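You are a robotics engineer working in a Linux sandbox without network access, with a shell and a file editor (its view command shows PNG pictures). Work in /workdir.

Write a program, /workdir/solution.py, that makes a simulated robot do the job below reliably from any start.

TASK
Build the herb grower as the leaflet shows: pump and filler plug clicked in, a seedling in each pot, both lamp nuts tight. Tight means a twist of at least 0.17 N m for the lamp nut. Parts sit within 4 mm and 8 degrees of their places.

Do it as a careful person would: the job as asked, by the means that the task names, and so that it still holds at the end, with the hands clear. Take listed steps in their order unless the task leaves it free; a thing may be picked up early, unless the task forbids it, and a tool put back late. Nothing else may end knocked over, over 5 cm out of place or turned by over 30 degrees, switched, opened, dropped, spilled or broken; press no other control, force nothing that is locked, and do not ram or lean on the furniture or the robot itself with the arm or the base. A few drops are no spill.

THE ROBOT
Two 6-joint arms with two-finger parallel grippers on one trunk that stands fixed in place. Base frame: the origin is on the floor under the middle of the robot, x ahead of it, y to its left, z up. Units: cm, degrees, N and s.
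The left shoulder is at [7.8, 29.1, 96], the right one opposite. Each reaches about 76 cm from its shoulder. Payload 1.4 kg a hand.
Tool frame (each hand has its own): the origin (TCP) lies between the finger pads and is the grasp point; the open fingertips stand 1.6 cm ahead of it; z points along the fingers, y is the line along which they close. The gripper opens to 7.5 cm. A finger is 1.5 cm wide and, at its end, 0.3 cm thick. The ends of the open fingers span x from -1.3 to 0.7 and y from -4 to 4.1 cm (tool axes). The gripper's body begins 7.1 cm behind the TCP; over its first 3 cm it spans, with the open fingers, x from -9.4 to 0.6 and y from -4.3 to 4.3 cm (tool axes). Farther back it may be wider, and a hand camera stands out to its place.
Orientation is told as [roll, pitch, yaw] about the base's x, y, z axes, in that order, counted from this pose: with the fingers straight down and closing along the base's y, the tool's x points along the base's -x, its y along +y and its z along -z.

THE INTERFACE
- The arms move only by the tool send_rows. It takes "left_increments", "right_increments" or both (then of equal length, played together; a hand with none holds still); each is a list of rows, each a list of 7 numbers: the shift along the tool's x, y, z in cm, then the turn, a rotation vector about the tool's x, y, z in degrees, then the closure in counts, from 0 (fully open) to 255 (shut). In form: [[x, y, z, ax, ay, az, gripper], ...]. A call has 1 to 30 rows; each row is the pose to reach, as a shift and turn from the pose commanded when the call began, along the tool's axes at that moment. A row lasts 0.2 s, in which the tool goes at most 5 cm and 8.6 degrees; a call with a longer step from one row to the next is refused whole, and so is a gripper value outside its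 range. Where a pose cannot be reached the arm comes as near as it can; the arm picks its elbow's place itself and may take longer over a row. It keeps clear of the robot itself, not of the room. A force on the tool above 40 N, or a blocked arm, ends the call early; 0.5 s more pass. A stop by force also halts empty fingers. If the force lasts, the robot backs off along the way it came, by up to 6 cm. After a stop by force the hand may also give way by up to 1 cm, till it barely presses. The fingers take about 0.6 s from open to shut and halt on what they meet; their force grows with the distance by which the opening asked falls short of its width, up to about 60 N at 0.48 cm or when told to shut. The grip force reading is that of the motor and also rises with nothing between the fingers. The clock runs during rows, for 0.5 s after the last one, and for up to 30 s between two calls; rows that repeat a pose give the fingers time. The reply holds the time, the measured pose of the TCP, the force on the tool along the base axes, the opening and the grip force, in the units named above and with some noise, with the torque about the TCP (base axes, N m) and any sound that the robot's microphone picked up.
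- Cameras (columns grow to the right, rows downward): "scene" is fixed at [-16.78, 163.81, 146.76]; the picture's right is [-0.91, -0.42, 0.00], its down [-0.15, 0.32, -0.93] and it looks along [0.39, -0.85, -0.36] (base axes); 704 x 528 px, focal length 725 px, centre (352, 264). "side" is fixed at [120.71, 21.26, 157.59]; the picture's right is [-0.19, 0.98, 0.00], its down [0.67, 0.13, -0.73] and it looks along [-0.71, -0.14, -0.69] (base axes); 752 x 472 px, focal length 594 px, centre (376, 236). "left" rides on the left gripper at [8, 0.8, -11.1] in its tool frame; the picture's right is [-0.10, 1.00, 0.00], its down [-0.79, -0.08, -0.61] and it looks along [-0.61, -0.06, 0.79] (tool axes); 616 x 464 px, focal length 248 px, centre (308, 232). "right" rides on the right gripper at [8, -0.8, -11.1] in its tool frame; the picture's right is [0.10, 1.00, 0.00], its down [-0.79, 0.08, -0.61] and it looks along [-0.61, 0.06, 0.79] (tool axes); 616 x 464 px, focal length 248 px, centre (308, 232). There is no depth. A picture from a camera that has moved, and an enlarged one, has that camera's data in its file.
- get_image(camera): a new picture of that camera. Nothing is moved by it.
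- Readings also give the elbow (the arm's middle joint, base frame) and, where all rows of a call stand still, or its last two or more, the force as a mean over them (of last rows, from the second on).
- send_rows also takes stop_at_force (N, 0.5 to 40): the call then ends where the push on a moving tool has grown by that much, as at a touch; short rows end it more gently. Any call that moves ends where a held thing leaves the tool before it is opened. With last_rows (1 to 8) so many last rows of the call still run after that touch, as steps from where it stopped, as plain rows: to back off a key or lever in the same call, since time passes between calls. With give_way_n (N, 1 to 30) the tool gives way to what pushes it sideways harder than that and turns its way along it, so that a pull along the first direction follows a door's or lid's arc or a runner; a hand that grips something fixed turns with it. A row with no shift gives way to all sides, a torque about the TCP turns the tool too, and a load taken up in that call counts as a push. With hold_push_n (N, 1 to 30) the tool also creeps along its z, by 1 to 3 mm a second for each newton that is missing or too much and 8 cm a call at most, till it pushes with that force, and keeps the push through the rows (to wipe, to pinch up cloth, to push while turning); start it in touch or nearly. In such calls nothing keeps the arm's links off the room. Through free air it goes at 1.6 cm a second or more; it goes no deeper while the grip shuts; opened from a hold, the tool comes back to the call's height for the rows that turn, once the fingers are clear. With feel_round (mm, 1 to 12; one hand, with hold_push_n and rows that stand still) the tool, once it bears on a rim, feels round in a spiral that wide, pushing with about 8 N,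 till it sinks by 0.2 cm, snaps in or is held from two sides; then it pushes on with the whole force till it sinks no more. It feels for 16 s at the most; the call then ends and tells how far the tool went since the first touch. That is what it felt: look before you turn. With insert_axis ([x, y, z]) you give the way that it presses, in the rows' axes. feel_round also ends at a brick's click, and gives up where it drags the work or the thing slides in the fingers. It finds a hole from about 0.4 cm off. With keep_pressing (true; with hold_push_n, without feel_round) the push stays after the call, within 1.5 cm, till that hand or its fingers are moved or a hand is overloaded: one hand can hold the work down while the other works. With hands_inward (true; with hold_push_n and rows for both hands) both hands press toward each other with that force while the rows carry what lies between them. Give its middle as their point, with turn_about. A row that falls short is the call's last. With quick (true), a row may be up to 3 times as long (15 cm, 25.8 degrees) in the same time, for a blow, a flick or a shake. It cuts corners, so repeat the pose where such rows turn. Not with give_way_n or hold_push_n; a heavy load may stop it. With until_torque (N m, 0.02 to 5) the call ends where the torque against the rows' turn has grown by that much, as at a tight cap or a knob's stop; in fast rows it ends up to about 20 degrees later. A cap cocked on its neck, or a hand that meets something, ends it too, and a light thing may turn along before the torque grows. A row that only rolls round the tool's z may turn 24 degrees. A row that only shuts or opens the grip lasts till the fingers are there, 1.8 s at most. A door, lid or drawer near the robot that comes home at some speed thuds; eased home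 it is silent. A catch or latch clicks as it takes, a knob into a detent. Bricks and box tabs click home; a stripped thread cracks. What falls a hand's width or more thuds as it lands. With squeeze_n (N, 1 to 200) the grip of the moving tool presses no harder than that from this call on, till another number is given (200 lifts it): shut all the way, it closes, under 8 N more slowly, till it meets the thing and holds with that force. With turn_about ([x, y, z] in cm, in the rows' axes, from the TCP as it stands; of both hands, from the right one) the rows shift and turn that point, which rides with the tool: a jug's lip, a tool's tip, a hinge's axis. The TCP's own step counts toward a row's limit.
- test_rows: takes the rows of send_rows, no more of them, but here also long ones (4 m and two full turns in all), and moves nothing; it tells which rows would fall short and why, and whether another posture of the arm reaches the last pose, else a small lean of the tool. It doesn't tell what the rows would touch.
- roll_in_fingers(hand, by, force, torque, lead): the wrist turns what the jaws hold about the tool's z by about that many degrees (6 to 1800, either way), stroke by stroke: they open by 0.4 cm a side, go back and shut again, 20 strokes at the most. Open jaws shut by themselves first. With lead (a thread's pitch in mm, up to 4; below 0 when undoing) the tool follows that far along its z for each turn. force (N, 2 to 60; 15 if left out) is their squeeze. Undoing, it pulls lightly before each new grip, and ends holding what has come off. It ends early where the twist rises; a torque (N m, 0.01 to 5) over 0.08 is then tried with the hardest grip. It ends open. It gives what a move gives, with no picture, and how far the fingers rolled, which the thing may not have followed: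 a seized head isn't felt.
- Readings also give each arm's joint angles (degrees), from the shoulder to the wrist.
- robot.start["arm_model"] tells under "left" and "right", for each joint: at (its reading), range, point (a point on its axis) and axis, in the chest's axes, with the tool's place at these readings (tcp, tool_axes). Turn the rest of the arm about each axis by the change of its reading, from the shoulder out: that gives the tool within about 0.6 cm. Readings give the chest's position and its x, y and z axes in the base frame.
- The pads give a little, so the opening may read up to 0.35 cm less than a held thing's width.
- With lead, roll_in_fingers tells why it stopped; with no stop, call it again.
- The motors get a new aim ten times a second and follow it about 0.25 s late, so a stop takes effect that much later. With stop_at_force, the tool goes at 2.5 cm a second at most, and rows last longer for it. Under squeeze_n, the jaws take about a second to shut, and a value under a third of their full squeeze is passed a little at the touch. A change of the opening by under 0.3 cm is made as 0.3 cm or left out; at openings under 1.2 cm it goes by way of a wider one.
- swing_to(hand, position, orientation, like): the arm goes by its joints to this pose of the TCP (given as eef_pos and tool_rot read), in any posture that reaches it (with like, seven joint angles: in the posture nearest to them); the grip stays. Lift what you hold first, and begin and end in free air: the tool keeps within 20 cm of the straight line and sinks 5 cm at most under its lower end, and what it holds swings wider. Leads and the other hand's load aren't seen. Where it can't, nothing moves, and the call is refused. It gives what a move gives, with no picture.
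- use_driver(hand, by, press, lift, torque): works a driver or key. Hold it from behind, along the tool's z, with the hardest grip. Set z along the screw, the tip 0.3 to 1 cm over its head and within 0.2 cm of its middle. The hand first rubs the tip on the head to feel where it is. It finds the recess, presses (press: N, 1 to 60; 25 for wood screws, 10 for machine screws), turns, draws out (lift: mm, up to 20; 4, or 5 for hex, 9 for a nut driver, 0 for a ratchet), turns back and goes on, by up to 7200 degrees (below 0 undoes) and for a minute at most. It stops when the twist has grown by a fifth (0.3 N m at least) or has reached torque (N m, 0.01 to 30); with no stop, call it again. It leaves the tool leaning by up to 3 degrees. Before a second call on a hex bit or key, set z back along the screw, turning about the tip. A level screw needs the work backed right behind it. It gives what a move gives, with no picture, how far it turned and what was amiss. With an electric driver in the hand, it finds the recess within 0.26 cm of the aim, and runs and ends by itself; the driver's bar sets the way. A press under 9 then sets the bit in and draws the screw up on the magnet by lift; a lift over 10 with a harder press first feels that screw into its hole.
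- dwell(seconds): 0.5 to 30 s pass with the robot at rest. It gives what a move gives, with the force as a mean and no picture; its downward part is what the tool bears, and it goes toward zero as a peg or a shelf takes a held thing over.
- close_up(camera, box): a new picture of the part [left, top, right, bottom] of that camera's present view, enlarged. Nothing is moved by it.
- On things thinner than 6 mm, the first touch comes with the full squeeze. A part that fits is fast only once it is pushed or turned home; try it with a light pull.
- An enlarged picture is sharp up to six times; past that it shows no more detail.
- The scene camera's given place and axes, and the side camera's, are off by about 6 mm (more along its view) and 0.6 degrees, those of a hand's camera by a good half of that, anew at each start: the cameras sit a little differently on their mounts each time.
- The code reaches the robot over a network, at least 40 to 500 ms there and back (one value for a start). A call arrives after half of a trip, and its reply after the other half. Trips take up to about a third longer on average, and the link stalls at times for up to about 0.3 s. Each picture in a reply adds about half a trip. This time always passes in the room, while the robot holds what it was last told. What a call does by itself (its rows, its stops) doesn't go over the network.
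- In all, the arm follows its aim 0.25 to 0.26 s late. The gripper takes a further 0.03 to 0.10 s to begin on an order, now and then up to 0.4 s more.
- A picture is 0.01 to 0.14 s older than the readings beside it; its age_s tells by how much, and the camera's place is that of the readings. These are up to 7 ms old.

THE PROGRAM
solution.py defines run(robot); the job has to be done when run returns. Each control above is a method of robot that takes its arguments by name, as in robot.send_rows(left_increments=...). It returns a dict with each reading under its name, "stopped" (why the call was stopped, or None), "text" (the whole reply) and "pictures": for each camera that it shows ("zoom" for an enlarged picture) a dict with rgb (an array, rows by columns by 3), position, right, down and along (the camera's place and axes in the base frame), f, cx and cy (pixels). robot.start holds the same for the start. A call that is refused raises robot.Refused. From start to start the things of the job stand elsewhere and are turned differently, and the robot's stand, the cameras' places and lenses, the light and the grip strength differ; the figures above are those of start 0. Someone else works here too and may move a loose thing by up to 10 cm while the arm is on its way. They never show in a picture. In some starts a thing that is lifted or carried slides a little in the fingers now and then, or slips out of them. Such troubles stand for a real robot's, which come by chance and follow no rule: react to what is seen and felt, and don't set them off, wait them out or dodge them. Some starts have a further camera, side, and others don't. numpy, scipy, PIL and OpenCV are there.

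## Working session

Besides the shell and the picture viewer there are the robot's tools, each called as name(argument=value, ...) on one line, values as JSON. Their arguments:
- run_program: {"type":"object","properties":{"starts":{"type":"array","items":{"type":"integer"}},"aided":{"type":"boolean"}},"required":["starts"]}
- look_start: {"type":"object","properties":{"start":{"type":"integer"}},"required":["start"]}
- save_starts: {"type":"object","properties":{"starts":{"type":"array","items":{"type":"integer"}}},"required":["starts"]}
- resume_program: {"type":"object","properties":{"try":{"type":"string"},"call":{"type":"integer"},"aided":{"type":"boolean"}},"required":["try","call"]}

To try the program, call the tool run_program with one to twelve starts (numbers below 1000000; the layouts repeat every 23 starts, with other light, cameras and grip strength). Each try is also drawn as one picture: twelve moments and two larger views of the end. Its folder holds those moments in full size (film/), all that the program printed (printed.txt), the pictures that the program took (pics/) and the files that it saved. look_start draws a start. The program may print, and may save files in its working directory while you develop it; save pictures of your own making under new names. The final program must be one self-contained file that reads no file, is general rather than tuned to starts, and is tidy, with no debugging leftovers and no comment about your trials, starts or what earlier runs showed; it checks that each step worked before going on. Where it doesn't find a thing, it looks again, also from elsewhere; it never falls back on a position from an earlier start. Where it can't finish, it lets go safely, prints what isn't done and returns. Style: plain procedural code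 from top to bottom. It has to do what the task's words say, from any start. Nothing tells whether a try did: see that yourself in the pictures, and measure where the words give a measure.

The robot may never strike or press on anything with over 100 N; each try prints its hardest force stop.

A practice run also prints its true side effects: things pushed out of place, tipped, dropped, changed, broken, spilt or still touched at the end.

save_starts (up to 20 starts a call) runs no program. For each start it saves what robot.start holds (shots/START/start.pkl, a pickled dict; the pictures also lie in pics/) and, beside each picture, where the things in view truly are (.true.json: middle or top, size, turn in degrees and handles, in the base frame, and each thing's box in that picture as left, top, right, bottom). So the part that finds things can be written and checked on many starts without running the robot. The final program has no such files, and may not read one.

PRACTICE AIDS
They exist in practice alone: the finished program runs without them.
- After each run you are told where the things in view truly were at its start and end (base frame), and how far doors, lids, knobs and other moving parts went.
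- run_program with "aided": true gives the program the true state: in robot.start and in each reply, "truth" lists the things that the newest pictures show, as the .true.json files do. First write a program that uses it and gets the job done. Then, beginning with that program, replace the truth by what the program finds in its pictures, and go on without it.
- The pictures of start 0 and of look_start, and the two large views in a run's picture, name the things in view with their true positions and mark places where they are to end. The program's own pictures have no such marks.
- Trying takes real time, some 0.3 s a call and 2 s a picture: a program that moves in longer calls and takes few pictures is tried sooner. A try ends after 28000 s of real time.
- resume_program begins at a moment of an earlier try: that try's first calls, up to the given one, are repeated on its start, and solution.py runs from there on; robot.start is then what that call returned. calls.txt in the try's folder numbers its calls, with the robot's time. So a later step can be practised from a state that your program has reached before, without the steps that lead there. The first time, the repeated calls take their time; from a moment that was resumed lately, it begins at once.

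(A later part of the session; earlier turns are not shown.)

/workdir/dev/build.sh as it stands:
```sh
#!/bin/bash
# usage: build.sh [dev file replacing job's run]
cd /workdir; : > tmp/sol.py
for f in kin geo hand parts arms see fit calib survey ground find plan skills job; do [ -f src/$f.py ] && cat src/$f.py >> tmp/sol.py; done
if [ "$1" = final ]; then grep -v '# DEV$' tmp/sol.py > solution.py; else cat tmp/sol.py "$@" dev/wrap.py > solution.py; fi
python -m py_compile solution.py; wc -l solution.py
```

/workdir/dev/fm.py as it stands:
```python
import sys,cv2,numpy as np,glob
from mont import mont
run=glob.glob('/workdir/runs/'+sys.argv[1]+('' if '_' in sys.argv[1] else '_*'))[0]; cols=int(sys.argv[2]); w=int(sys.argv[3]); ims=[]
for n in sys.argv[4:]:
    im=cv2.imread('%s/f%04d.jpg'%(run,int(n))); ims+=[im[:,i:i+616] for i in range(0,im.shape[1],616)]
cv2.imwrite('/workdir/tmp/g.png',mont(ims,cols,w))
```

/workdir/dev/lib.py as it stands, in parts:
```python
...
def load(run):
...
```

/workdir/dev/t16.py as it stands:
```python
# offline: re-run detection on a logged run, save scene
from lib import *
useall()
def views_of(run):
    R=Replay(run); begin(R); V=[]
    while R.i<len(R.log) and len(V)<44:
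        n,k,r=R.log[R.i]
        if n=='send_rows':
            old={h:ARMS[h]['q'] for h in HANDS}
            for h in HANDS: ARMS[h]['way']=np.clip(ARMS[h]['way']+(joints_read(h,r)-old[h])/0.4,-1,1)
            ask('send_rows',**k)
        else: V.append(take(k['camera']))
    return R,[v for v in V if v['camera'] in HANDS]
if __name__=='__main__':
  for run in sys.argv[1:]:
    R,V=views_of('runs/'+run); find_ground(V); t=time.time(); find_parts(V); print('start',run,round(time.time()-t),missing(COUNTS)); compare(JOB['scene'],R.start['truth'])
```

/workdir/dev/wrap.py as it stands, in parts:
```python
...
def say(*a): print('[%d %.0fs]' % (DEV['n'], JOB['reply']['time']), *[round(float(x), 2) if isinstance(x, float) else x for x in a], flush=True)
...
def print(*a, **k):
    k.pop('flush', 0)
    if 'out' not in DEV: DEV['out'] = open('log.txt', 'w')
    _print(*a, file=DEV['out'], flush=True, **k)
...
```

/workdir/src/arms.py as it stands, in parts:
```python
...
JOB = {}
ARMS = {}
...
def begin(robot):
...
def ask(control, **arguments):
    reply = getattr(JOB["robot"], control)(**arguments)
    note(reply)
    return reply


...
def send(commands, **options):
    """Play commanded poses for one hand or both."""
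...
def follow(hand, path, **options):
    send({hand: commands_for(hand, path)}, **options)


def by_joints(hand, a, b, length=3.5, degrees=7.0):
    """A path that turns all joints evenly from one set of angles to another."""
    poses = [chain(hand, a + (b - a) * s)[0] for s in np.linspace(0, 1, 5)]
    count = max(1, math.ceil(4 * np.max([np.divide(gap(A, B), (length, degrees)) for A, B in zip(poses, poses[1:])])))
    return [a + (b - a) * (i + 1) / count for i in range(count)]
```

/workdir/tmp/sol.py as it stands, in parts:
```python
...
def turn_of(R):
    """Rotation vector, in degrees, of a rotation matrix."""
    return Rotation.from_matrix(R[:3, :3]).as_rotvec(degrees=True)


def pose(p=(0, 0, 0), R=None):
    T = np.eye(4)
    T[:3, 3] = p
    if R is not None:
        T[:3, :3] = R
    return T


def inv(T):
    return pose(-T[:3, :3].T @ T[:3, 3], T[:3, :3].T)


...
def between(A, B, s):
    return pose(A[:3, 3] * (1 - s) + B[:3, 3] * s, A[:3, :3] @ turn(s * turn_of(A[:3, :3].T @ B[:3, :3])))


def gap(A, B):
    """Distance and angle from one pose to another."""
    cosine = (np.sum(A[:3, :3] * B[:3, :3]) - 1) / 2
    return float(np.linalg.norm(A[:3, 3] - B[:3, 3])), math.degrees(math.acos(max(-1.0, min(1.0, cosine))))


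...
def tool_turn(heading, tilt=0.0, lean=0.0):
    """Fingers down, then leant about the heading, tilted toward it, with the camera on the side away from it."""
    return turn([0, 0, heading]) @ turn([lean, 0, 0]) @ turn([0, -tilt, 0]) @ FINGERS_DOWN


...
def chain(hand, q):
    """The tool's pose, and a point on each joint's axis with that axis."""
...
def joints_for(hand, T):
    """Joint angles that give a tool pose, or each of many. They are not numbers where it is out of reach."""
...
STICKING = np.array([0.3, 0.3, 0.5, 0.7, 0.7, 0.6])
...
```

```bash
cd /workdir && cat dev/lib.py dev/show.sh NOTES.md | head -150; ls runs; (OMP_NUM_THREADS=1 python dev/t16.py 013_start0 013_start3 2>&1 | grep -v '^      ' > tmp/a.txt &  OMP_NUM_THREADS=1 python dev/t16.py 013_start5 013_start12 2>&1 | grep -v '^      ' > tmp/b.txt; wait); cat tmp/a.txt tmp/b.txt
```

```text
import sys,json,glob,pickle,os
sys.path.insert(0,'/workdir/src'); sys.path.insert(0,'/workdir/dev')
from kin import *
from mont import mont
np.set_printoptions(precision=2,suppress=True,linewidth=200)
def load(run):
    run=glob.glob(f'/workdir/runs/{run:03d}_*')[0] if isinstance(run,int) else run
    L=pickle.load(open(run+'/log.pkl','rb'))
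    fs=[f for f in sorted(glob.glob(run+'/pics/*.png')) if not os.path.basename(f).startswith('000')]
    P=[l for l in L if l['pics']]
    assert len(fs)==len(P),(len(fs),len(P))
    out=[]
    for f,l in zip(fs,P):
        p=dict(list(l['pics'].values())[0]); p['file']=f; p['cam']=l['kw']['camera']; p['read']=l['read']; p['truth']=l['truth']; p['n']=l['n'];p['cmd']=l['cmd']
        p['C']=pose(p['position'],Rotation.from_matrix(np.array([p['right'],p['down'],p['along']]).T).as_matrix())
        out.append(p)
    return L,out
def proj(p,X,C=None):
    c=apply(inv(p['C'] if C is None else C),X)
    return np.stack([p['f']*c[...,0]/c[...,2]+p['cx']-0.5,p['f']*c[...,1]/c[...,2]+p['cy']-0.5],-1)
def rectify(p,T,ur,vr,s=20,C=None,gamma=1,grid=1,im=None):
    u,v=np.meshgrid(np.arange(ur[0],ur[1],1/s),np.arange(vr[0],vr[1],1/s))
    uv=proj(p,apply(T,np.stack([u,v,u*0],-1)),C).astype(np.float32)
    if im is None: im=cv2.imread(p['file'])
    o=cv2.remap(im,uv[...,0],uv[...,1],cv2.INTER_CUBIC)
    o=(255*(o/255.)**gamma).astype(np.uint8)
    g=o.copy()
    if grid:
      for a in np.arange(np.ceil(ur[0]/grid)*grid,ur[1],grid):
        x=int(round((a-ur[0])*s)); cv2.line(g,(x,0),(x,9999),(0,0,255) if abs(a)<1e-6 else (255,255,0),1); cv2.putText(o,'%g'%a,(x+1,10),0,0.33,(0,0,255),1)
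      for a in np.arange(np.ceil(vr[0]/grid)*grid,vr[1],grid):
        y=int(round((a-vr[0])*s)); cv2.line(g,(0,y),(9999,y),(0,0,255) if abs(a)<1e-6 else (255,255,0),1); cv2.putText(o,'%g'%a,(1,y-1),0,0.33,(0,0,255),1)
    return cv2.addWeighted(o,0.72,g,0.28,0)
def use(*fs):
    import __main__
    for f in fs: exec(compile(open('/workdir/'+f).read(),f,'exec'),__main__.__dict__)
def toview(p,eye=None):
    return dict(lab=cv2.cvtColor(cv2.GaussianBlur(cv2.imread(p['file']),(0,0),0.7),cv2.COLOR_BGR2Lab),f=p['f'],centre=np.array([p['cx'],p['cy']])-0.5,eye=eye or dict(T=p['C'].copy(),doubt=(1,1)),arms=[],p=p)
def draw(view,lines,s=1,project=None):
    import __main__
    im=cv2.resize(cv2.cvtColor(view['lab'],cv2.COLOR_Lab2BGR),None,fx=s,fy=s,interpolation=cv2.INTER_CUBIC)
    for l in lines:
        if l['view'] is view:
            px=(__main__.project(view,apply(l['body']['T'],l['local']))[0]+0.5)*s-0.5
            for q,g in zip(px,l.get('good',np.ones(len(px)))): cv2.circle(im,(int(q[0]*16),int(q[1]*16)),10,(255,255,0) if g else (0,0,255),-1,cv2.LINE_AA,4)
    return im
import time
SRC=['kin','geo','hand','parts','arms','see','fit','calib','survey','ground','find','plan','skills','job']
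def useall(): use(*[f'src/{f}.py' for f in SRC if os.path.exists(f'/workdir/src/{f}.py')])
class Done(Exception): pass
class Replay:
    class Refused(Exception): pass
    def __init__(s,run):
        s.run=run; s.start,s.log=pickle.load(open(run+'/log.pkl','rb')); s.i=0; s.k=0
        s.fs=[f for f in sorted(glob.glob(run+'/pics/*.png')) if not os.path.basename(f).startswith('000_')]
    def __getattr__(s,name):
        def f(**kw):
            if s.i>=len(s.log): raise Done('end of log')
            n,k,r=s.log[s.i]; s.i+=1
            if n!=name or k.get('camera')!=kw.get('camera'): raise Done(f'diverged at {s.i}: {n} vs {name}')
            r=dict(r,pictures={c:dict(p) for c,p in r['pictures'].items()})
            for p in r['pictures'].values(): p['rgb']=cv2.imread(s.fs[s.k])[...,::-1].copy(); s.k+=1
            return r
        return f
def loadcal(s):
    import __main__ as m
    V,F,X,J,A,truth=pickle.load(open(f'/workdir/tmp/cal{s}.pkl','rb')); m.JOB.clear(); m.JOB.update(J); m.ARMS.update(A)
    B=m.robot_bodies('left')+m.robot_bodies('right')
    for v in V+F: v['arms']=[dict(b,T=T) for b,T in zip(B,v['arms'])]
    return V,F,X,truth

def overlay(view,bodies,scene=None,s=1):
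    import __main__ as m
    im=cv2.resize(view['rgb'][...,::-1].copy(),None,fx=s,fy=s,interpolation=cv2.INTER_CUBIC)
    for b in bodies:
        l=m.outline(b,view,scene or bodies)
        if l:
            for q in (l['pixels']+0.5)*s-0.5: cv2.circle(im,(int(q[0]*16),int(q[1]*16)),10,(255,255,0),-1,cv2.LINE_AA,4)
    return im
NAMES={'grower tank':'tank','pot deck':'deck','grow pot':'pot','seedling plug':'seedling','lamp post':'post','lamp bar':'bar','water pump':'pump','filler plug':'plug','lamp nut':'nut'}
def tcentre(b):
    return apply(b['T'],[0,0,3.35] if b['kind']=='seedling' else b['shape']['middle'])
def compare(scene,truth):
    tank=[b for b in scene if b['kind']=='tank'][0]; tt=[t for t in truth if t['name']=='grower tank'][0]
    off=np.array(tt['centre'])-tcentre(tank); pairs=[]
    for t in truth:
        c=[b for b in scene if b['kind']==NAMES.get(t['name'])]
        b=min(c,key=lambda b:np.linalg.norm(tcentre(b)+off-t['centre'])) if c else None
        if b is None or np.linalg.norm(tcentre(b)+off-t['centre'])>3: print('  MISSING',t['name'],t['centre'],t['tilt']); continue
        tilt=angle(b['T'][:3,2],UP)
        if abs(tilt-t['tilt'])>12: print('  TILT',t['name'],t['centre'],t['tilt'],round(tilt))
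        pairs.append((b,t))
    return pairs
#!/bin/bash
# usage: show.sh RUN cols width [n...]
cd /workdir; r=$1; c=$2; w=$3; shift 3; rm -f tmp/g.png
[ $# = 0 ] && set -- $(ls runs/$r | grep '^f[0-9]' | sed 's/f0*//;s/.jpg//')
python dev/fm.py $r $c $w "$@"
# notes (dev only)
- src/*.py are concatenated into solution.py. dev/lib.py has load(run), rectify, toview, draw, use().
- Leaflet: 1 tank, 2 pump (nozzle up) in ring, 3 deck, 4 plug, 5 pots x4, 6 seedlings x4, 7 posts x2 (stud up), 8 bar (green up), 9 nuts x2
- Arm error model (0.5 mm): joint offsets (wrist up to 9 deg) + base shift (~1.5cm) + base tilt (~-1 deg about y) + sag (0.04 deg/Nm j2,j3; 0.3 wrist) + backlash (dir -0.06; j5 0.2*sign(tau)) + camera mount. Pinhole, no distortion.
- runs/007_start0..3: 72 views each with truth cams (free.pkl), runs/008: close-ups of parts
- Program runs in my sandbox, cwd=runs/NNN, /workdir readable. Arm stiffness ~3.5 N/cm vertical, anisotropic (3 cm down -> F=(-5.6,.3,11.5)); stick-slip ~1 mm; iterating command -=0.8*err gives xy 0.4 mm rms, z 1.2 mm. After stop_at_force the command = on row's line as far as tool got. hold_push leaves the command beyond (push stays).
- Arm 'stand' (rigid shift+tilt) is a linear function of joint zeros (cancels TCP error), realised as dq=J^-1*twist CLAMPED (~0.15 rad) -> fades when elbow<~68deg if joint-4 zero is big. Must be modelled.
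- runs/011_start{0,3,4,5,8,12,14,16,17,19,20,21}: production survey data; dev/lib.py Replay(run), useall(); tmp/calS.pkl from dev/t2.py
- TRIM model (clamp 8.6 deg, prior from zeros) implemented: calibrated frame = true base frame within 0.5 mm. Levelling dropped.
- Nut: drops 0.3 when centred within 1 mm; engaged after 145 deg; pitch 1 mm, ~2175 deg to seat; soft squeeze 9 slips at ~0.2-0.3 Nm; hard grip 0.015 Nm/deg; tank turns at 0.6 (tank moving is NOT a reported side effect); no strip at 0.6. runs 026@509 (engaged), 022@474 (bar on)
003_start1
004_start0
005_start0
006_start0
007_start0
007_start1
007_start2
007_start3
008_start0
009_start0
010_start2
011_start0
011_start12
011_start14
011_start16
011_start17
011_start19
011_start20
011_start21
011_start3
011_start4
011_start5
011_start8
012_start16
012_start17
012_start3
012_start4
013_start0
013_start12
013_start3
013_start5
014_start0
015_start0
016_start0
017_start0
018_start0
019_start0
020_start0
021_start0
022_start0
023_start0
024_start0
025_start0
026_start0
027_start0
028_start0
029_start0
030_start0
   sightings 2955 6 median miss px 4.29 jit [0.03 0.02 0.02 0.02 0.02 0.02] 359
   sightings 4171 21 median miss px 0.4 jit [0.03 0.02 0.02 0.03 0.03 0.02] 403
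   gain left [0.96 0.96 1.  ]
   gain right [1.08 1.11 1.19]
   gain left [0.95 0.96 0.98]
   gain right [1.13 1.16 1.23]
start 013_start0 27 []
   sightings 2460 0 median miss px 6.92 jit [0.03 0.02 0.02 0.03 0.03 0.02] 288
   sightings 3613 18 median miss px 0.36 jit [0.04 0.02 0.03 0.03 0.04 0.03] 345
   gain left [0.76 0.7  0.73]
   gain right [0.97 0.96 0.96]
   gain left [0.67 0.7  0.7 ]
   gain right [1.   0.99 0.98]
start 013_start3 29 []
   sightings 3142 8 median miss px 7.6 jit [0.03 0.02 0.02 0.02 0.03 0.03] 302
   sightings 4692 36 median miss px 0.35 jit [0.04 0.02 0.02 0.03 0.03 0.03] 430
   gain left [1.07 1.06 1.06]
   gain right [1.04 1.04 1.08]
   gain left [1.07 1.06 1.05]
   gain right [1.13 1.17 1.19]
start 013_start5 34 []
   sightings 3461 0 median miss px 3.73 jit [0.04 0.02 0.01 0.02 0.02 0.02] 394
   sightings 4665 23 median miss px 0.38 jit [0.04 0.02 0.02 0.02 0.03 0.02] 470
   gain left [0.99 0.96 0.97]
   gain right [0.98 0.99 1.  ]
   gain left [0.97 0.94 0.95]
   gain right [0.98 0.98 0.98]
start 013_start12 38 []
```

View /workdir/start0/pics/000_side.png

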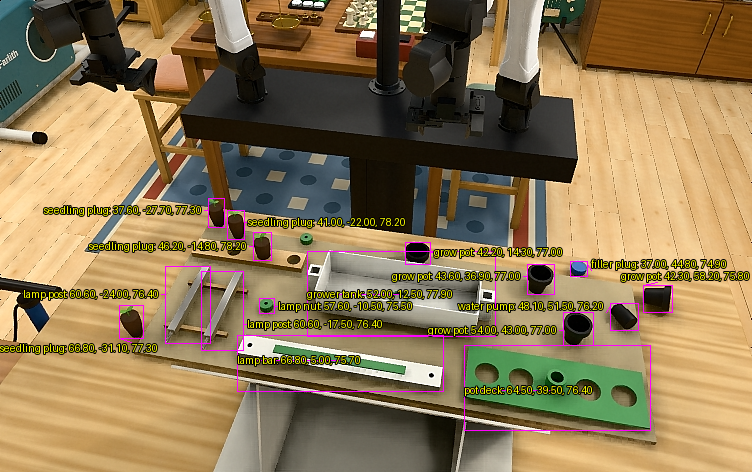

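```bash
cd /workdir && ls -ld --time-style=full-iso runs/011_*/log.pkl runs/013_*/log.pkl | awk '{print $7,$9}'; for r in 025 026; do echo == $r; cut -c1-220 runs/${r}_start0/log.txt | tail -32; done; echo == 028; cut -c1-200 runs/028_start0/log.txt | tail -22
```

```text
01:35:23.173310183 runs/011_start0/log.pkl
01:36:10.533308056 runs/011_start12/log.pkl
01:35:39.565309447 runs/011_start14/log.pkl
01:35:23.093310187 runs/011_start16/log.pkl
01:36:45.569306483 runs/011_start17/log.pkl
01:36:05.909308264 runs/011_start19/log.pkl
01:36:45.337306493 runs/011_start20/log.pkl
01:36:09.161308118 runs/011_start21/log.pkl
01:36:37.597306841 runs/011_start3/log.pkl
01:36:45.257306497 runs/011_start4/log.pkl
01:36:05.645308276 runs/011_start5/log.pkl
01:35:28.589309940 runs/011_start8/log.pkl
03:52:26.920940864 runs/013_start0/log.pkl
03:52:29.488940749 runs/013_start12/log.pkl
03:52:03.708941906 runs/013_start3/log.pkl
03:52:17.064941307 runs/013_start5/log.pkl
== 025
[485 814s] arc 114.8 -30.2
[486 815s]    home [ 0.01  0.11  0.17 -0.   -0.72  0.11] [ 1.6 -1.1  0.9]
[487 816s]    home [-0.    0.    0.22  0.02 -0.18  0.17] [ 1.9 -0.2  0.6]
[488 816s]    home [ 0.03  0.02  0.24  0.09 -0.26  0.21] [ 0.8 -0.6 -1.5]
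[489 817s]    home [-0.03 -0.01  0.07  0.16  0.19 -0.01] [-1.2  0.6 -0.5]
[491 817s] hover [0.04 0.   0.43] [52.1, 27.6, 95.6] yaw -176.0 tilt 0
[491 817s] kept hover
[494 820s] dip [-0.17 -0.19 -0.7  -0.13  1.22 -0.61] [0.2 0.2 0. ] [ 2.8 -0.7  2.8] [52.3, 27.9, 95.1] yaw -175.0 tilt 1
[495 822s]  pressed 6 [ 0.05 -0.04  0.04  0.04 -0.32  0.11] [-0.8 -0.3  1. ]
[497 822s] pressed [ 0.14  0.24 -0.04] [52.2, 27.9, 95.1] yaw -175.0 tilt 1
[497 822s] kept on stud
[500 825s] turned [ 0.2  -0.08 -0.1 ] [ 1.6 -1.4  4.5] [0.01 0.04 0.02] [52.3, 27.6, 95.1] yaw 139.0 tilt 1
[503 827s] turned [ 0.02 -0.19 -0.06] [1.6 0.3 2.7] [ 0.   -0.01  0.  ] [52.1, 27.5, 95.1] yaw 94.0 tilt 1
[506 830s] turned [-0.04 -0.17 -0.09] [-2.4 -1.6  2.2] [ 0.03 -0.02  0.03] [52.1, 27.5, 95.1] yaw 39.0 tilt 1
[506 830s] kept turned
[509 833s] lift [-0.14 -0.04 -0.27 -0.09  0.46 -0.23] [1.8 1.4 0.1] [52.2, 27.6, 96.9] yaw 39.0 tilt 1
== 026
[491 817s] arc 114.8 -30.2
[491 817s] top [52.12 27.72 94.44]
[494 820s] dip [-0.23 -0.17 -0.5  -0.23  0.7  -0.57] [0.25 0.18 0.01] [ 2.7 -0.5  1.6] [52.2, 27.9, 95.1] yaw -175.0 tilt 1
[497 823s] dip [ 0.05 -0.07 -0.2  -0.08  0.56 -0.44] [-0.03  0.07 -0.29] [ 3.9 -1.8  2.5] [51.9, 27.7, 94.8] yaw -176.0 tilt 0
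[498 825s]  pressed 6 [ 0.01  0.09  0.05 -0.06 -0.05  0.09] [ 4.  -1.9  2.9]
[500 825s] pressed [-0.04 -0.02 -0.35] [51.9, 27.7, 94.8] yaw -176.0 tilt 0
[500 825s] kept on stud
[503 828s] turned [ 0.02 -0.04 -0.44] [0.3 0.2 3.7] [-0.01  0.1   0.08] [52.0, 27.7, 94.8] yaw 139.0 tilt 0
[506 830s] turned [ 0.03  0.   -0.43] [-1.9 -0.5  0.2] [-0.03 -0.11  0.1 ] [52.0, 27.7, 94.8] yaw 94.0 tilt 0
[509 833s] turned [-0.   -0.1  -0.45] [-3.6 -0.6  1.2] [-0.03  0.01  0.05] [52.0, 27.7, 94.7] yaw 39.0 tilt 0
[509 833s] kept turned
[512 836s] lift [ 0.    0.02  0.26 -0.02  0.04 -0.04] [-2.  -0.8 -2. ] [52.0, 27.7, 95.5] yaw 39.0 tilt 0
== 028
[586 1014s] at 64 [-0.07  0.01  0.04  0.18  0.28 -2.01] [ 0.4 -1.5  2.5] [0.03 0.02 0.42] 2.28 [('tank', -90.0), ('post', -96.0), (' bar', -91.0), (' nut', 165.0)] [[52.0, 12.5, 77.9]]
[588 1015s] at 62 [-0.09 -0.04  0.02  0.15  0.34 -2.27] [-0.5 -1.2  1.5] [0.04 0.05 0.39] 2.28 [('tank', -90.0), ('post', -96.0), (' bar', -91.0), (' nut', 164.0)] [[52.0, 12.5, 77.9]]
[590 1016s] at 60 [-0.1  -0.03  0.02  0.27  0.44 -2.01] [ 0.9 -1.7  2.4] [0.1  0.11 0.47] 2.28 [('tank', -90.0), ('post', -97.0), (' bar', -91.0), (' nut', 162.0)] [[52.0, 12.5, 77.9]]
[592 1017s] at 58 [-0.07 -0.03  0.01  0.32  0.52 -2.21] [ 0.9 -2.2  2.1] [0.09 0.11 0.48] 2.28 [('tank', -90.0), ('post', -96.0), (' bar', -91.0), (' nut', 160.0)] [[52.0, 12.5, 77.9]]
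[594 1018s] at 56 [-0.11 -0.03 -0.01  0.43  0.31 -2.43] [ 0.3 -1.1  1.7] [0.11 0.08 0.46] 2.28 [('tank', -90.0), ('post', -97.0), (' bar', -91.0), (' nut', 159.0)] [[52.0, 12.5, 77.9]]
[596 1019s] at 54 [-0.12 -0.02 -0.01  0.48  0.29 -2.83] [ 1.4 -1.2  2. ] [0.13 0.04 0.46] 2.28 [('tank', -90.0), ('post', -97.0), (' bar', -91.0), (' nut', 157.0)] [[52.0, 12.5, 77.9]]
[598 1020s] at 52 [-0.13 -0.02 -0.    0.55  0.27 -2.94] [ 0.8 -1.5  0.8] [0.09 0.07 0.54] 2.28 [('tank', -90.0), ('post', -97.0), (' bar', -92.0), (' nut', 155.0)] [[52.0, 12.5, 77.9]]
[600 1021s] at 50 [-0.14  0.    0.03  0.53  0.14 -3.41] [ 0.3 -1.4  0.9] [0.04 0.04 0.52] 2.28 [('tank', -90.0), ('post', -97.0), (' bar', -92.0), (' nut', 154.0)] [[52.0, 12.5, 77.9]]
[602 1022s] at 48 [-0.16 -0.01  0.01  0.67  0.23 -3.46] [ 0.9 -1.5  1.1] [0.03 0.09 0.58] 2.28 [('tank', -91.0), ('post', -97.0), (' bar', -92.0), (' nut', 153.0)] [[51.9, 12.5, 77.9]]
[604 1024s] at 46 [-0.18 -0.08  0.01  0.74  0.4  -3.27] [ 1.2 -2.3  0.7] [0.07 0.1  0.61] 2.28 [('tank', -91.0), ('post', -98.0), (' bar', -93.0), (' nut', 151.0)] [[51.8, 12.5, 77.9]]
[606 1025s] at 43 [-0.19 -0.09  0.02  0.76  0.18 -3.55] [-0.2 -1.4  1.4] [0.12 0.09 0.66] 2.28 [('tank', -91.0), ('post', -98.0), (' bar', -93.0), (' nut', 148.0)] [[51.8, 12.5, 77.9]]
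[608 1026s] at 40 [-0.24  0.12  0.02  0.8   0.26 -2.84] [ 0.4 -2.5 -1.3] [ 0.12 -0.03  0.55] 2.28 [('tank', -95.0), ('post', -101.0), (' bar', -96.0), (' nut', 145.0)] [[51.1, 12.3, 77.9]]
[610 1028s] at 37 [-0.34  0.3  -0.02  0.88  0.56 -2.13] [ 0.2 -2.5 -0.3] [ 0.15 -0.06  0.48] 2.28 [('tank', -98.0), ('post', -104.0), (' bar', -99.0), (' nut', 141.0)] [[50.3, 12.2, 77.9]]
[612 1029s] at 34 [-0.3   0.44 -0.05  0.99  0.59 -2.45] [-1.1 -3.3 -0.5] [ 0.1  -0.12  0.52] 2.28 [('tank', -101.0), ('post', -107.0), (' bar', -102.0), (' nut', 138.0)] [[49.8, 12.1, 78.0]]
[614 1030s] at 31 [-0.36  0.65 -0.03  1.1   0.72 -1.74] [ 0.8 -3.5  0.2] [ 0.13 -0.1   0.5 ] 2.28 [('tank', -104.0), ('post', -111.0), (' bar', -105.0), (' nut', 135.0)] [[49.0, 12.0, 78.0]]
[616 1032s] at 28 [-0.34  0.8  -0.11  1.37  1.05 -1.06] [-0.8 -3.   0.6] [ 0.12 -0.25  0.45] 2.28 [('tank', -108.0), ('post', -114.0), (' bar', -109.0), (' nut', 131.0)] [[48.2, 12.0, 78.0]]
[618 1033s] at 25 [-0.47  0.96 -0.11  1.48  0.92 -0.68] [ 0.3 -3.9  0.3] [ 0.1  -0.17  0.43] 2.28 [('tank', -111.0), ('post', -117.0), (' bar', -112.0), (' nut', 127.0)] [[47.4, 12.0, 78.0]]
[620 1034s] at 22 [-0.44  1.17 -0.13  1.61  1.17 -0.42] [ 0.8 -3.   0. ] [ 0.14 -0.19  0.41] 2.28 [('tank', -114.0), ('post', -120.0), (' bar', -115.0), (' nut', 124.0)] [[46.7, 12.1, 78.0]]
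[622 1036s] at 19 [-0.41  1.42 -0.17  1.79  1.07  0.96] [-1.9 -4.8 -0.1] [ 0.11 -0.31  0.31] 2.28 [('tank', -119.0), ('post', -125.0), (' bar', -120.0), (' nut', 120.0)] [[45.6, 12.2, 77.9]]
[624 1037s] at 16 [-0.28  1.54 -0.23  2.05  1.14  1.35] [-1.7 -3.1 -3.4] [ 0.11 -0.35  0.31] 2.28 [('tank', -123.0), ('post', -128.0), (' bar', -123.0), (' nut', 116.0)] [[44.7, 12.4, 77.9]]
[626 1038s] at 13 [-0.24  1.59 -0.27  2.24  0.76  0.94] [ 2.1 -4.2 -2. ] [-0.08 -0.25  0.32] 2.28 [('tank', -126.0), ('post', -130.0), (' bar', -125.0), (' nut', 114.0)] [[44.0, 12.6, 77.9]]
[628 1039s] at 10 [-0.13  1.72 -0.22  2.18  0.4   1.23] [-3.9 -5.9 -2.7] [ 0.08 -0.38  0.38] 2.28 [('tank', -130.0), ('post', -133.0), (' bar', -128.0), (' nut', 111.0)] [[43.3, 12.9, 77.9]]
```

```bash
cd /workdir && for r in 018 019 020; do grep -h refit runs/${r}_start0/log.txt 2>/dev/null| sed 's/err \[[^]]*\]//g; s/tilt [0-9./]*//g' | cut -c1-120; done | head -70; cat runs/030_start0/log.txt | cut -c1-220 | tail -14
```

```text
[237 398s]   refit pot n226 m1.00   |
[237 398s]   refit pot n226 m1.00   |
[247 415s]   refit pot n243 m0.93   | tank n394 m0.75   | post n383 m0.80   |
[254 423s]   refit pot n223 m0.95   |
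[256 428s]   refit pot n167 m0.99   |
[267 445s]   refit pot n218 m0.69   | tank n277 m0.79   | post n303 m0.75   |
[274 454s]   refit pot n242 m0.65   |
[276 459s]   refit pot n165 m0.99   |
[285 471s]   refit pot n229 m0.87   | tank n234 m0.82   | post n207 m0.75   |
[291 478s]   refit pot n166 m0.62   |
[293 482s]   refit pot n269 m1.00   |
[303 496s]   refit pot n182 m0.99   | tank n320 m0.78   | post n275 m0.86   |
[310 504s]   refit pot n158 m0.84   |
[313 514s]   refit seedling n177 m0.93   |
[324 528s]   refit seedling n156 m0.98   | tank n123 m0.85   | post n305 m0.77   |
[330 535s]   refit seedling n129 m0.92   |
[332 543s]   refit seedling n182 m0.98   |
[342 557s]   refit seedling n187 m0.90   | tank n204 m0.93   | post n127 m0.60   |
[348 565s]   refit seedling n167 m0.75   |
[352 581s]   refit seedling n194 m0.99   |
[361 595s]   refit seedling n170 m0.96   | tank n219 m0.81   | post n322 m0.82   |
[368 608s]   refit seedling n141 m0.11   |
[370 616s]   refit seedling n132 m0.92   |
[350 574s]   refit post n218 m0.89   |
[358 587s]   refit post n159 m0.94   | tank n134 m0.42   | post n0 m0.00   |
[363 593s]   refit post n276 m0.93   |
[366 606s]   refit post n305 m0.79   |
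[374 615s]   refit post n130 m0.63   | tank n237 m0.84   | post n0 m0.00   |
[379 621s]   refit post n340 m0.79   |
[381 628s]   refit post n322 m0.95   |
[391 642s]   refit post n333 m0.85   | tank n70 m0.86   | post n32 m0.88   |
[394 645s]   refit post n358 m0.77   | tank n152 m0.76   | post n117 m0.81   |
[402 657s]   refit post n422 m0.93   |
[409 676s]   refit bar n397 m0.98   |
[415 689s]   refit bar n419 m0.98   |
[423 702s]   refit bar n410 m0.98   |
[429 714s]   refit bar n404 m0.99   |
[434 724s]   refit bar n390 m0.99   |
[510 837s]   back [-0.03 -0.03 -0.13  0.02  0.19 -0.04] [-0.03 -0.03 -0.08]
[513 841s] turned 0 [-0.02  0.02  0.06 -0.2   0.27 -0.12] [-4.1 -2.4  0.7] [0.03 0.02 0.07] 2.37 10.7 [52.0, 27.7, 94.7] yaw -104.0 tilt 0
[514 845s]   back [ 0.01 -0.04 -0.08 -0.01  0.36  0.09] [-0.03  0.03 -0.05]
[517 849s] turned 1 [-0.02  0.03  0.06 -0.29  0.24 -0.32] [-3.8 -1.9  0. ] [0.01 0.   0.04] 2.37 11.5 [52.0, 27.7, 94.7] yaw 111.0 tilt 0
[518 852s]   back [-0.02 -0.04 -0.08  0.09  0.33  0.09] [-0.01  0.02 -0.04]
[521 856s] turned 2 [-0.04  0.04  0.04 -0.11  0.36 -0.29] [-5.8 -2.3  0.3] [ 0.04 -0.02  0.12] 2.37 11.1 [52.0, 27.7, 94.6] yaw -33.0 tilt 0
[522 858s]   back [-0.07 -0.12 -0.05  0.06  0.25  0.02] [-0.06  0.01 -0.03]
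[525 862s] turned 3 [-0.03  0.1   0.06 -0.29  0.25  0.08] [-3.  -0.7  0.6] [ 0.03 -0.03  0.05] 2.37 11.7 [52.0, 27.7, 94.6] yaw -177.0 tilt 0
[526 865s]   back [ 0.   -0.15 -0.    0.19  0.04  0.09] [-0.07 -0.03 -0.04]
[529 868s] turned 4 [-0.11  0.05  0.19 -0.5  -0.26  0.17] [-4.1 -2.1 -0.5] [-0.01 -0.07  0.11] 2.4 13.4 [52.1, 27.7, 94.6] yaw 40.0 tilt 0
[530 871s]   back [ 0.06 -0.08  0.05  0.17 -0.28  0.03] [-0.02  0.01 -0.01]
[533 874s] turned 5 [-0.07  0.05  0.06 -0.29  0.25 -0.02] [-4.  -2.  -0.7] [0.07 0.03 0.06] 2.4 7.1 [52.0, 27.7, 94.5] yaw -103.0 tilt 0
```

```bash
cd /workdir && grep -h "#[0-9]" runs/0{15,16,17,18,19,20,21,22}_start0/log.txt | cut -c1-260 | sed 's/#[0-9]*//' | sort | uniq -c | sort -rn | head -20
cat > dev/x3.py <<'E'
def wiggle(hand):
    arm = ARMS[hand]; command, rests = arm["command"], []
    for side in (2, -2):
        send({hand: [chain(hand, joints_for(hand, command) + side * STICKING)[0]] * 3 + [command] * 2})
        rests.append(arm["read"])
    D = inv(command) @ between(*rests, 0.5)
    say('wiggle', D[:3, 3], turn_of(D), gap(*rests))
def run(robot):
    begin(robot); hand = 'left'; arm = ARMS[hand]
    follow(hand, by_joints(hand, arm['true'], joints_for(hand, pose([45, 30, 95], tool_turn(20, 30)))))
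    wiggle(hand)
    for anchor in (0, 1, 1):
        try: follow(hand, by_joints(hand, arm['true'], arm['true'] + [8, 4, -6, 10, 10, 10]), stop_at_force=0.5)
        except Trouble as e: say('stopped', e)
        if anchor:
            r = JOB['reply']
            t = ask('swing_to', hand=hand, position=r[hand + '_eef_pos'], orientation=r[hand + '_tool_rot'], like=r[hand + '_joint angles'])
            say(t['stopped'], gap(arm['command'], arm['read']), t['text'][:200] if anchor else '')
        wiggle(hand)
E
dev/build.sh dev/x3.py
```

```text
      1      the left tool went since the first touch: [0.24, -0.02, -0.05]
      1      the left tool went since the first touch: [0.14, -0.07, -0.02]
      1      the left tool went since the first touch: [0.12, 0.04, -0.05]
      1      the left tool went since the first touch: [0.1, -0.06, 0.01]
      1      the left tool went since the first touch: [-0.38, -0.14, -0.49]
1742 solution.py
```

run_program(starts=[0], aided=true)

```text
start 0: the program ran to its end; ended at 19 s after 14 calls; force stops 0; side effects: none; picture: runs/031_start0/film.png
truly, at the start (base frame, cm): grower tank middle [52.0, 12.5, 77.9], turned -90.0 degrees; pot deck middle [64.5, 39.5, 76.4], turned -90.0 degrees; grow pot middle [42.3, 58.2, 75.8], turned 177.0 degrees; seedling plug middle [41.0, -22.0, 78.2], turned -85.0 degrees; grow pot middle [54.0, 43.0, 77.0], turned -90.0 degrees; seedling plug middle [46.2, -14.8, 78.2], turned -53.0 degrees; grow pot middle [43.6, 36.9, 77.0], turned -158.0 degrees; seedling plug middle [37.6, -27.7, 77.3], turned -103.0 degrees; grow pot middle [42.2, 14.3, 77.0], turned -91.0 degrees; seedling plug middle [66.8, -31.1, 77.3], turned -44.0 degrees; lamp post middle [60.6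, -17.5, 76.4], turned -90.0 degrees; lamp post middle [60.6, -24.0, 76.4], turned -90.0 degrees; lamp bar middle [66.8, 5.0, 75.7], turned -90.0 degrees; water pump middle [48.1, 51.5, 76.2], turned -147.0 degrees; filler plug middle [37.0, 44.8, 74.9], turned 141.0 degrees; lamp nut middle [57.6, -10.5, 75.5], turned -115.0 degrees
truly, at the end (base frame, cm): grower tank middle [52.0, 12.5, 77.9], turned -90.0 degrees; pot deck middle [64.5, 39.5, 76.4], turned -90.0 degrees; grow pot middle [42.3, 58.2, 75.8], turned 177.0 degrees; seedling plug middle [41.0, -22.0, 78.2], turned -85.0 degrees; grow pot middle [54.0, 43.0, 77.0], turned -90.0 degrees; seedling plug middle [46.2, -14.8, 78.2], turned -53.0 degrees; grow pot middle [43.6, 36.9, 77.0], turned -158.0 degrees; seedling plug middle [37.6, -27.7, 77.3], turned -103.0 degrees; grow pot middle [42.2, 14.3, 77.0], turned -91.0 degrees; seedling plug middle [66.8, -31.1, 77.3], turned -44.0 degrees; lamp post middle [60.6, -17.5, 76.4], turned -90.0 degrees; lamp post middle [60.6, -24.0, 76.4], turned -90.0 degrees; lamp bar middle [66.8, 5.0, 75.7], turned -90.0 degrees; water pump middle [48.1, 51.5, 76.2], turned -147.0 degrees; filler plug middle [37.0, 44.8, 74.9], turned 141.0 degrees; lamp nut middle [57.6, -10.5, 75.5], turned -115.0 degrees
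real 11 s, cpu 1 s
```

```bash
cd /workdir && cat runs/031_start0/log.txt | cut -c1-250; python - <<'E'
import pickle,glob,collections
c=collections.Counter()
for f in sorted(glob.glob('runs/0[12][0-9]_start0/log.pkl')):
    try: st,L=pickle.load(open(f,'rb'))
    except Exception: continue
    for n,k,r in L:
        for l in r['text'].split('\n'):
            if any(w in l for w in('snap','click','thud','crack','sound','heard')): c[f[5:8],l[:120]]+=1
        if r.get('stopped'): c[f[5:8],'STOP',r['stopped'][:150]]+=1
for k,v in c.items(): print(k,v)
print([k for k in r if 'left' not in k and 'right' not in k])
E
```

```text
[3 5s] wiggle [0.01 0.03 0.05] [ 0.08  0.12 -0.05] (1.0793979803575742, 1.7551100554292436)
    #4 stopped in row 1 (left hand): the force on the tool changed by as much as was asked; the commanded pose now lies on the row's line, as far along as the tool got
[4 6s] stopped stopped in row 1 (left hand): the force on the tool changed by as much as was asked; the commanded pose now lies on the row's line, as far along as the tool got
[6 9s] wiggle [-0.15 -0.09 -0.07] [ 0.15 -0.2   0.  ] (0.8871302046486729, 1.9140115410203664)
    #7 stopped in row 1 (left hand): the force on the tool changed by as much as was asked; the commanded pose now lies on the row's line, as far along as the tool got
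[7 10s] stopped stopped in row 1 (left hand): the force on the tool changed by as much as was asked; the commanded pose now lies on the row's line, as far along as the tool got
[8 11s] None (0.010000000000005116, 1.2074182697257333e-06) time: 10.9
left_eef_pos: [45.68, 29.86, 95.82]
left_tool_rot: [-0.9, -31.6, 20.0]
left_ft_force: [-0.6, 0.5, 0.3]
left_moment: [-0.04, 0.02, 0.03]
left_grip_width: 7.5
left_grip_force: 0.2
left_joint 
[10 14s] wiggle [0.02 0.01 0.06] [ 0.05  0.05 -0.09] (0.802246844805258, 1.3028545005405292)
    #11 stopped in row 1 (left hand): the force on the tool changed by as much as was asked; the commanded pose now lies on the row's line, as far along as the tool got
[11 15s] stopped stopped in row 1 (left hand): the force on the tool changed by as much as was asked; the commanded pose now lies on the row's line, as far along as the tool got
[12 16s] None (0.0, 0.10000000000019954) time: 15.8
left_eef_pos: [45.86, 29.82, 96.07]
left_tool_rot: [-1.1, -32.0, 19.8]
left_ft_force: [0.7, 0.0, 0.3]
left_moment: [0.01, -0.02, 0.04]
left_grip_width: 7.5
left_grip_force: 0.0
left_joint a
[14 19s] wiggle [0.04 0.03 0.04] [ 0.07  0.1  -0.04] (0.6070420084310526, 1.4357449209742348)
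('014', 'heard: snap') 1
('029', 'heard: snap') 1
['stopped', 'text', '6.03 times; it has an f, cx and cy of its own', 'truth', 'pictures']
```

```bash
cd /workdir && grep -l "m0.11" runs/0*/log.txt; r=$(basename $(dirname $(grep -l "seedling n141 m0.11" runs/0*/log.txt))); grep -B9 -A3 "seedling n141 m0.11" runs/$r/log.txt | cut -c1-230; dev/show.sh $r 1 1232 361 368
```

```text
runs/019_start0/log.txt
[355 584s]    home [0.08 0.05 0.01 0.02 0.08 0.02] [ 2.6 -3.3  0.7]
[356 586s]    fingers 2.91 3.5 [-0.05 -0.06  0.11]
[357 587s]    fingers 2.91 3.4 [-0.28  0.24  0.11]
[361 595s]   refit seedling n170 m0.96 err [ 0.08  0.06 -0.04] tilt 0.7/1 | tank n219 m0.81 err [ 0.06 -0.16 -0.  ] tilt 0.0/0 | post n322 m0.82 err [ 0.08 -0.02 -0.08] tilt 0.8/0 |
[361 595s]   grasp changed [-0.19  0.06  0.01] [-0.25  0.46  0.17] eye (0.09219783676935951, 0.045655865977625006)
[362 597s]    home [-0.01 -0.14 -0.23 -0.38  0.47 -0.01] [0.4 0.6 1. ]
[363 598s]    home [ 0.14 -0.03  0.18  0.03 -0.33  0.17] [ 0.   0.3 -0.3]
[364 600s] down [-0.15 -0.   -0.11  0.16  0.15  0.09] [ 0.8 -0.8  0.3]
[365 606s]    fingers 3.03 0.0 [ 0.16 -0.02  0.32]
[368 608s]   refit seedling n141 m0.11 err [ 0.12 -0.06 -5.23] tilt 0.1/1 |
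[368 608s] seat [5.19 0.02 3.62]
[368 608s] kept seedling
   plan seedling 20.8 84 
```

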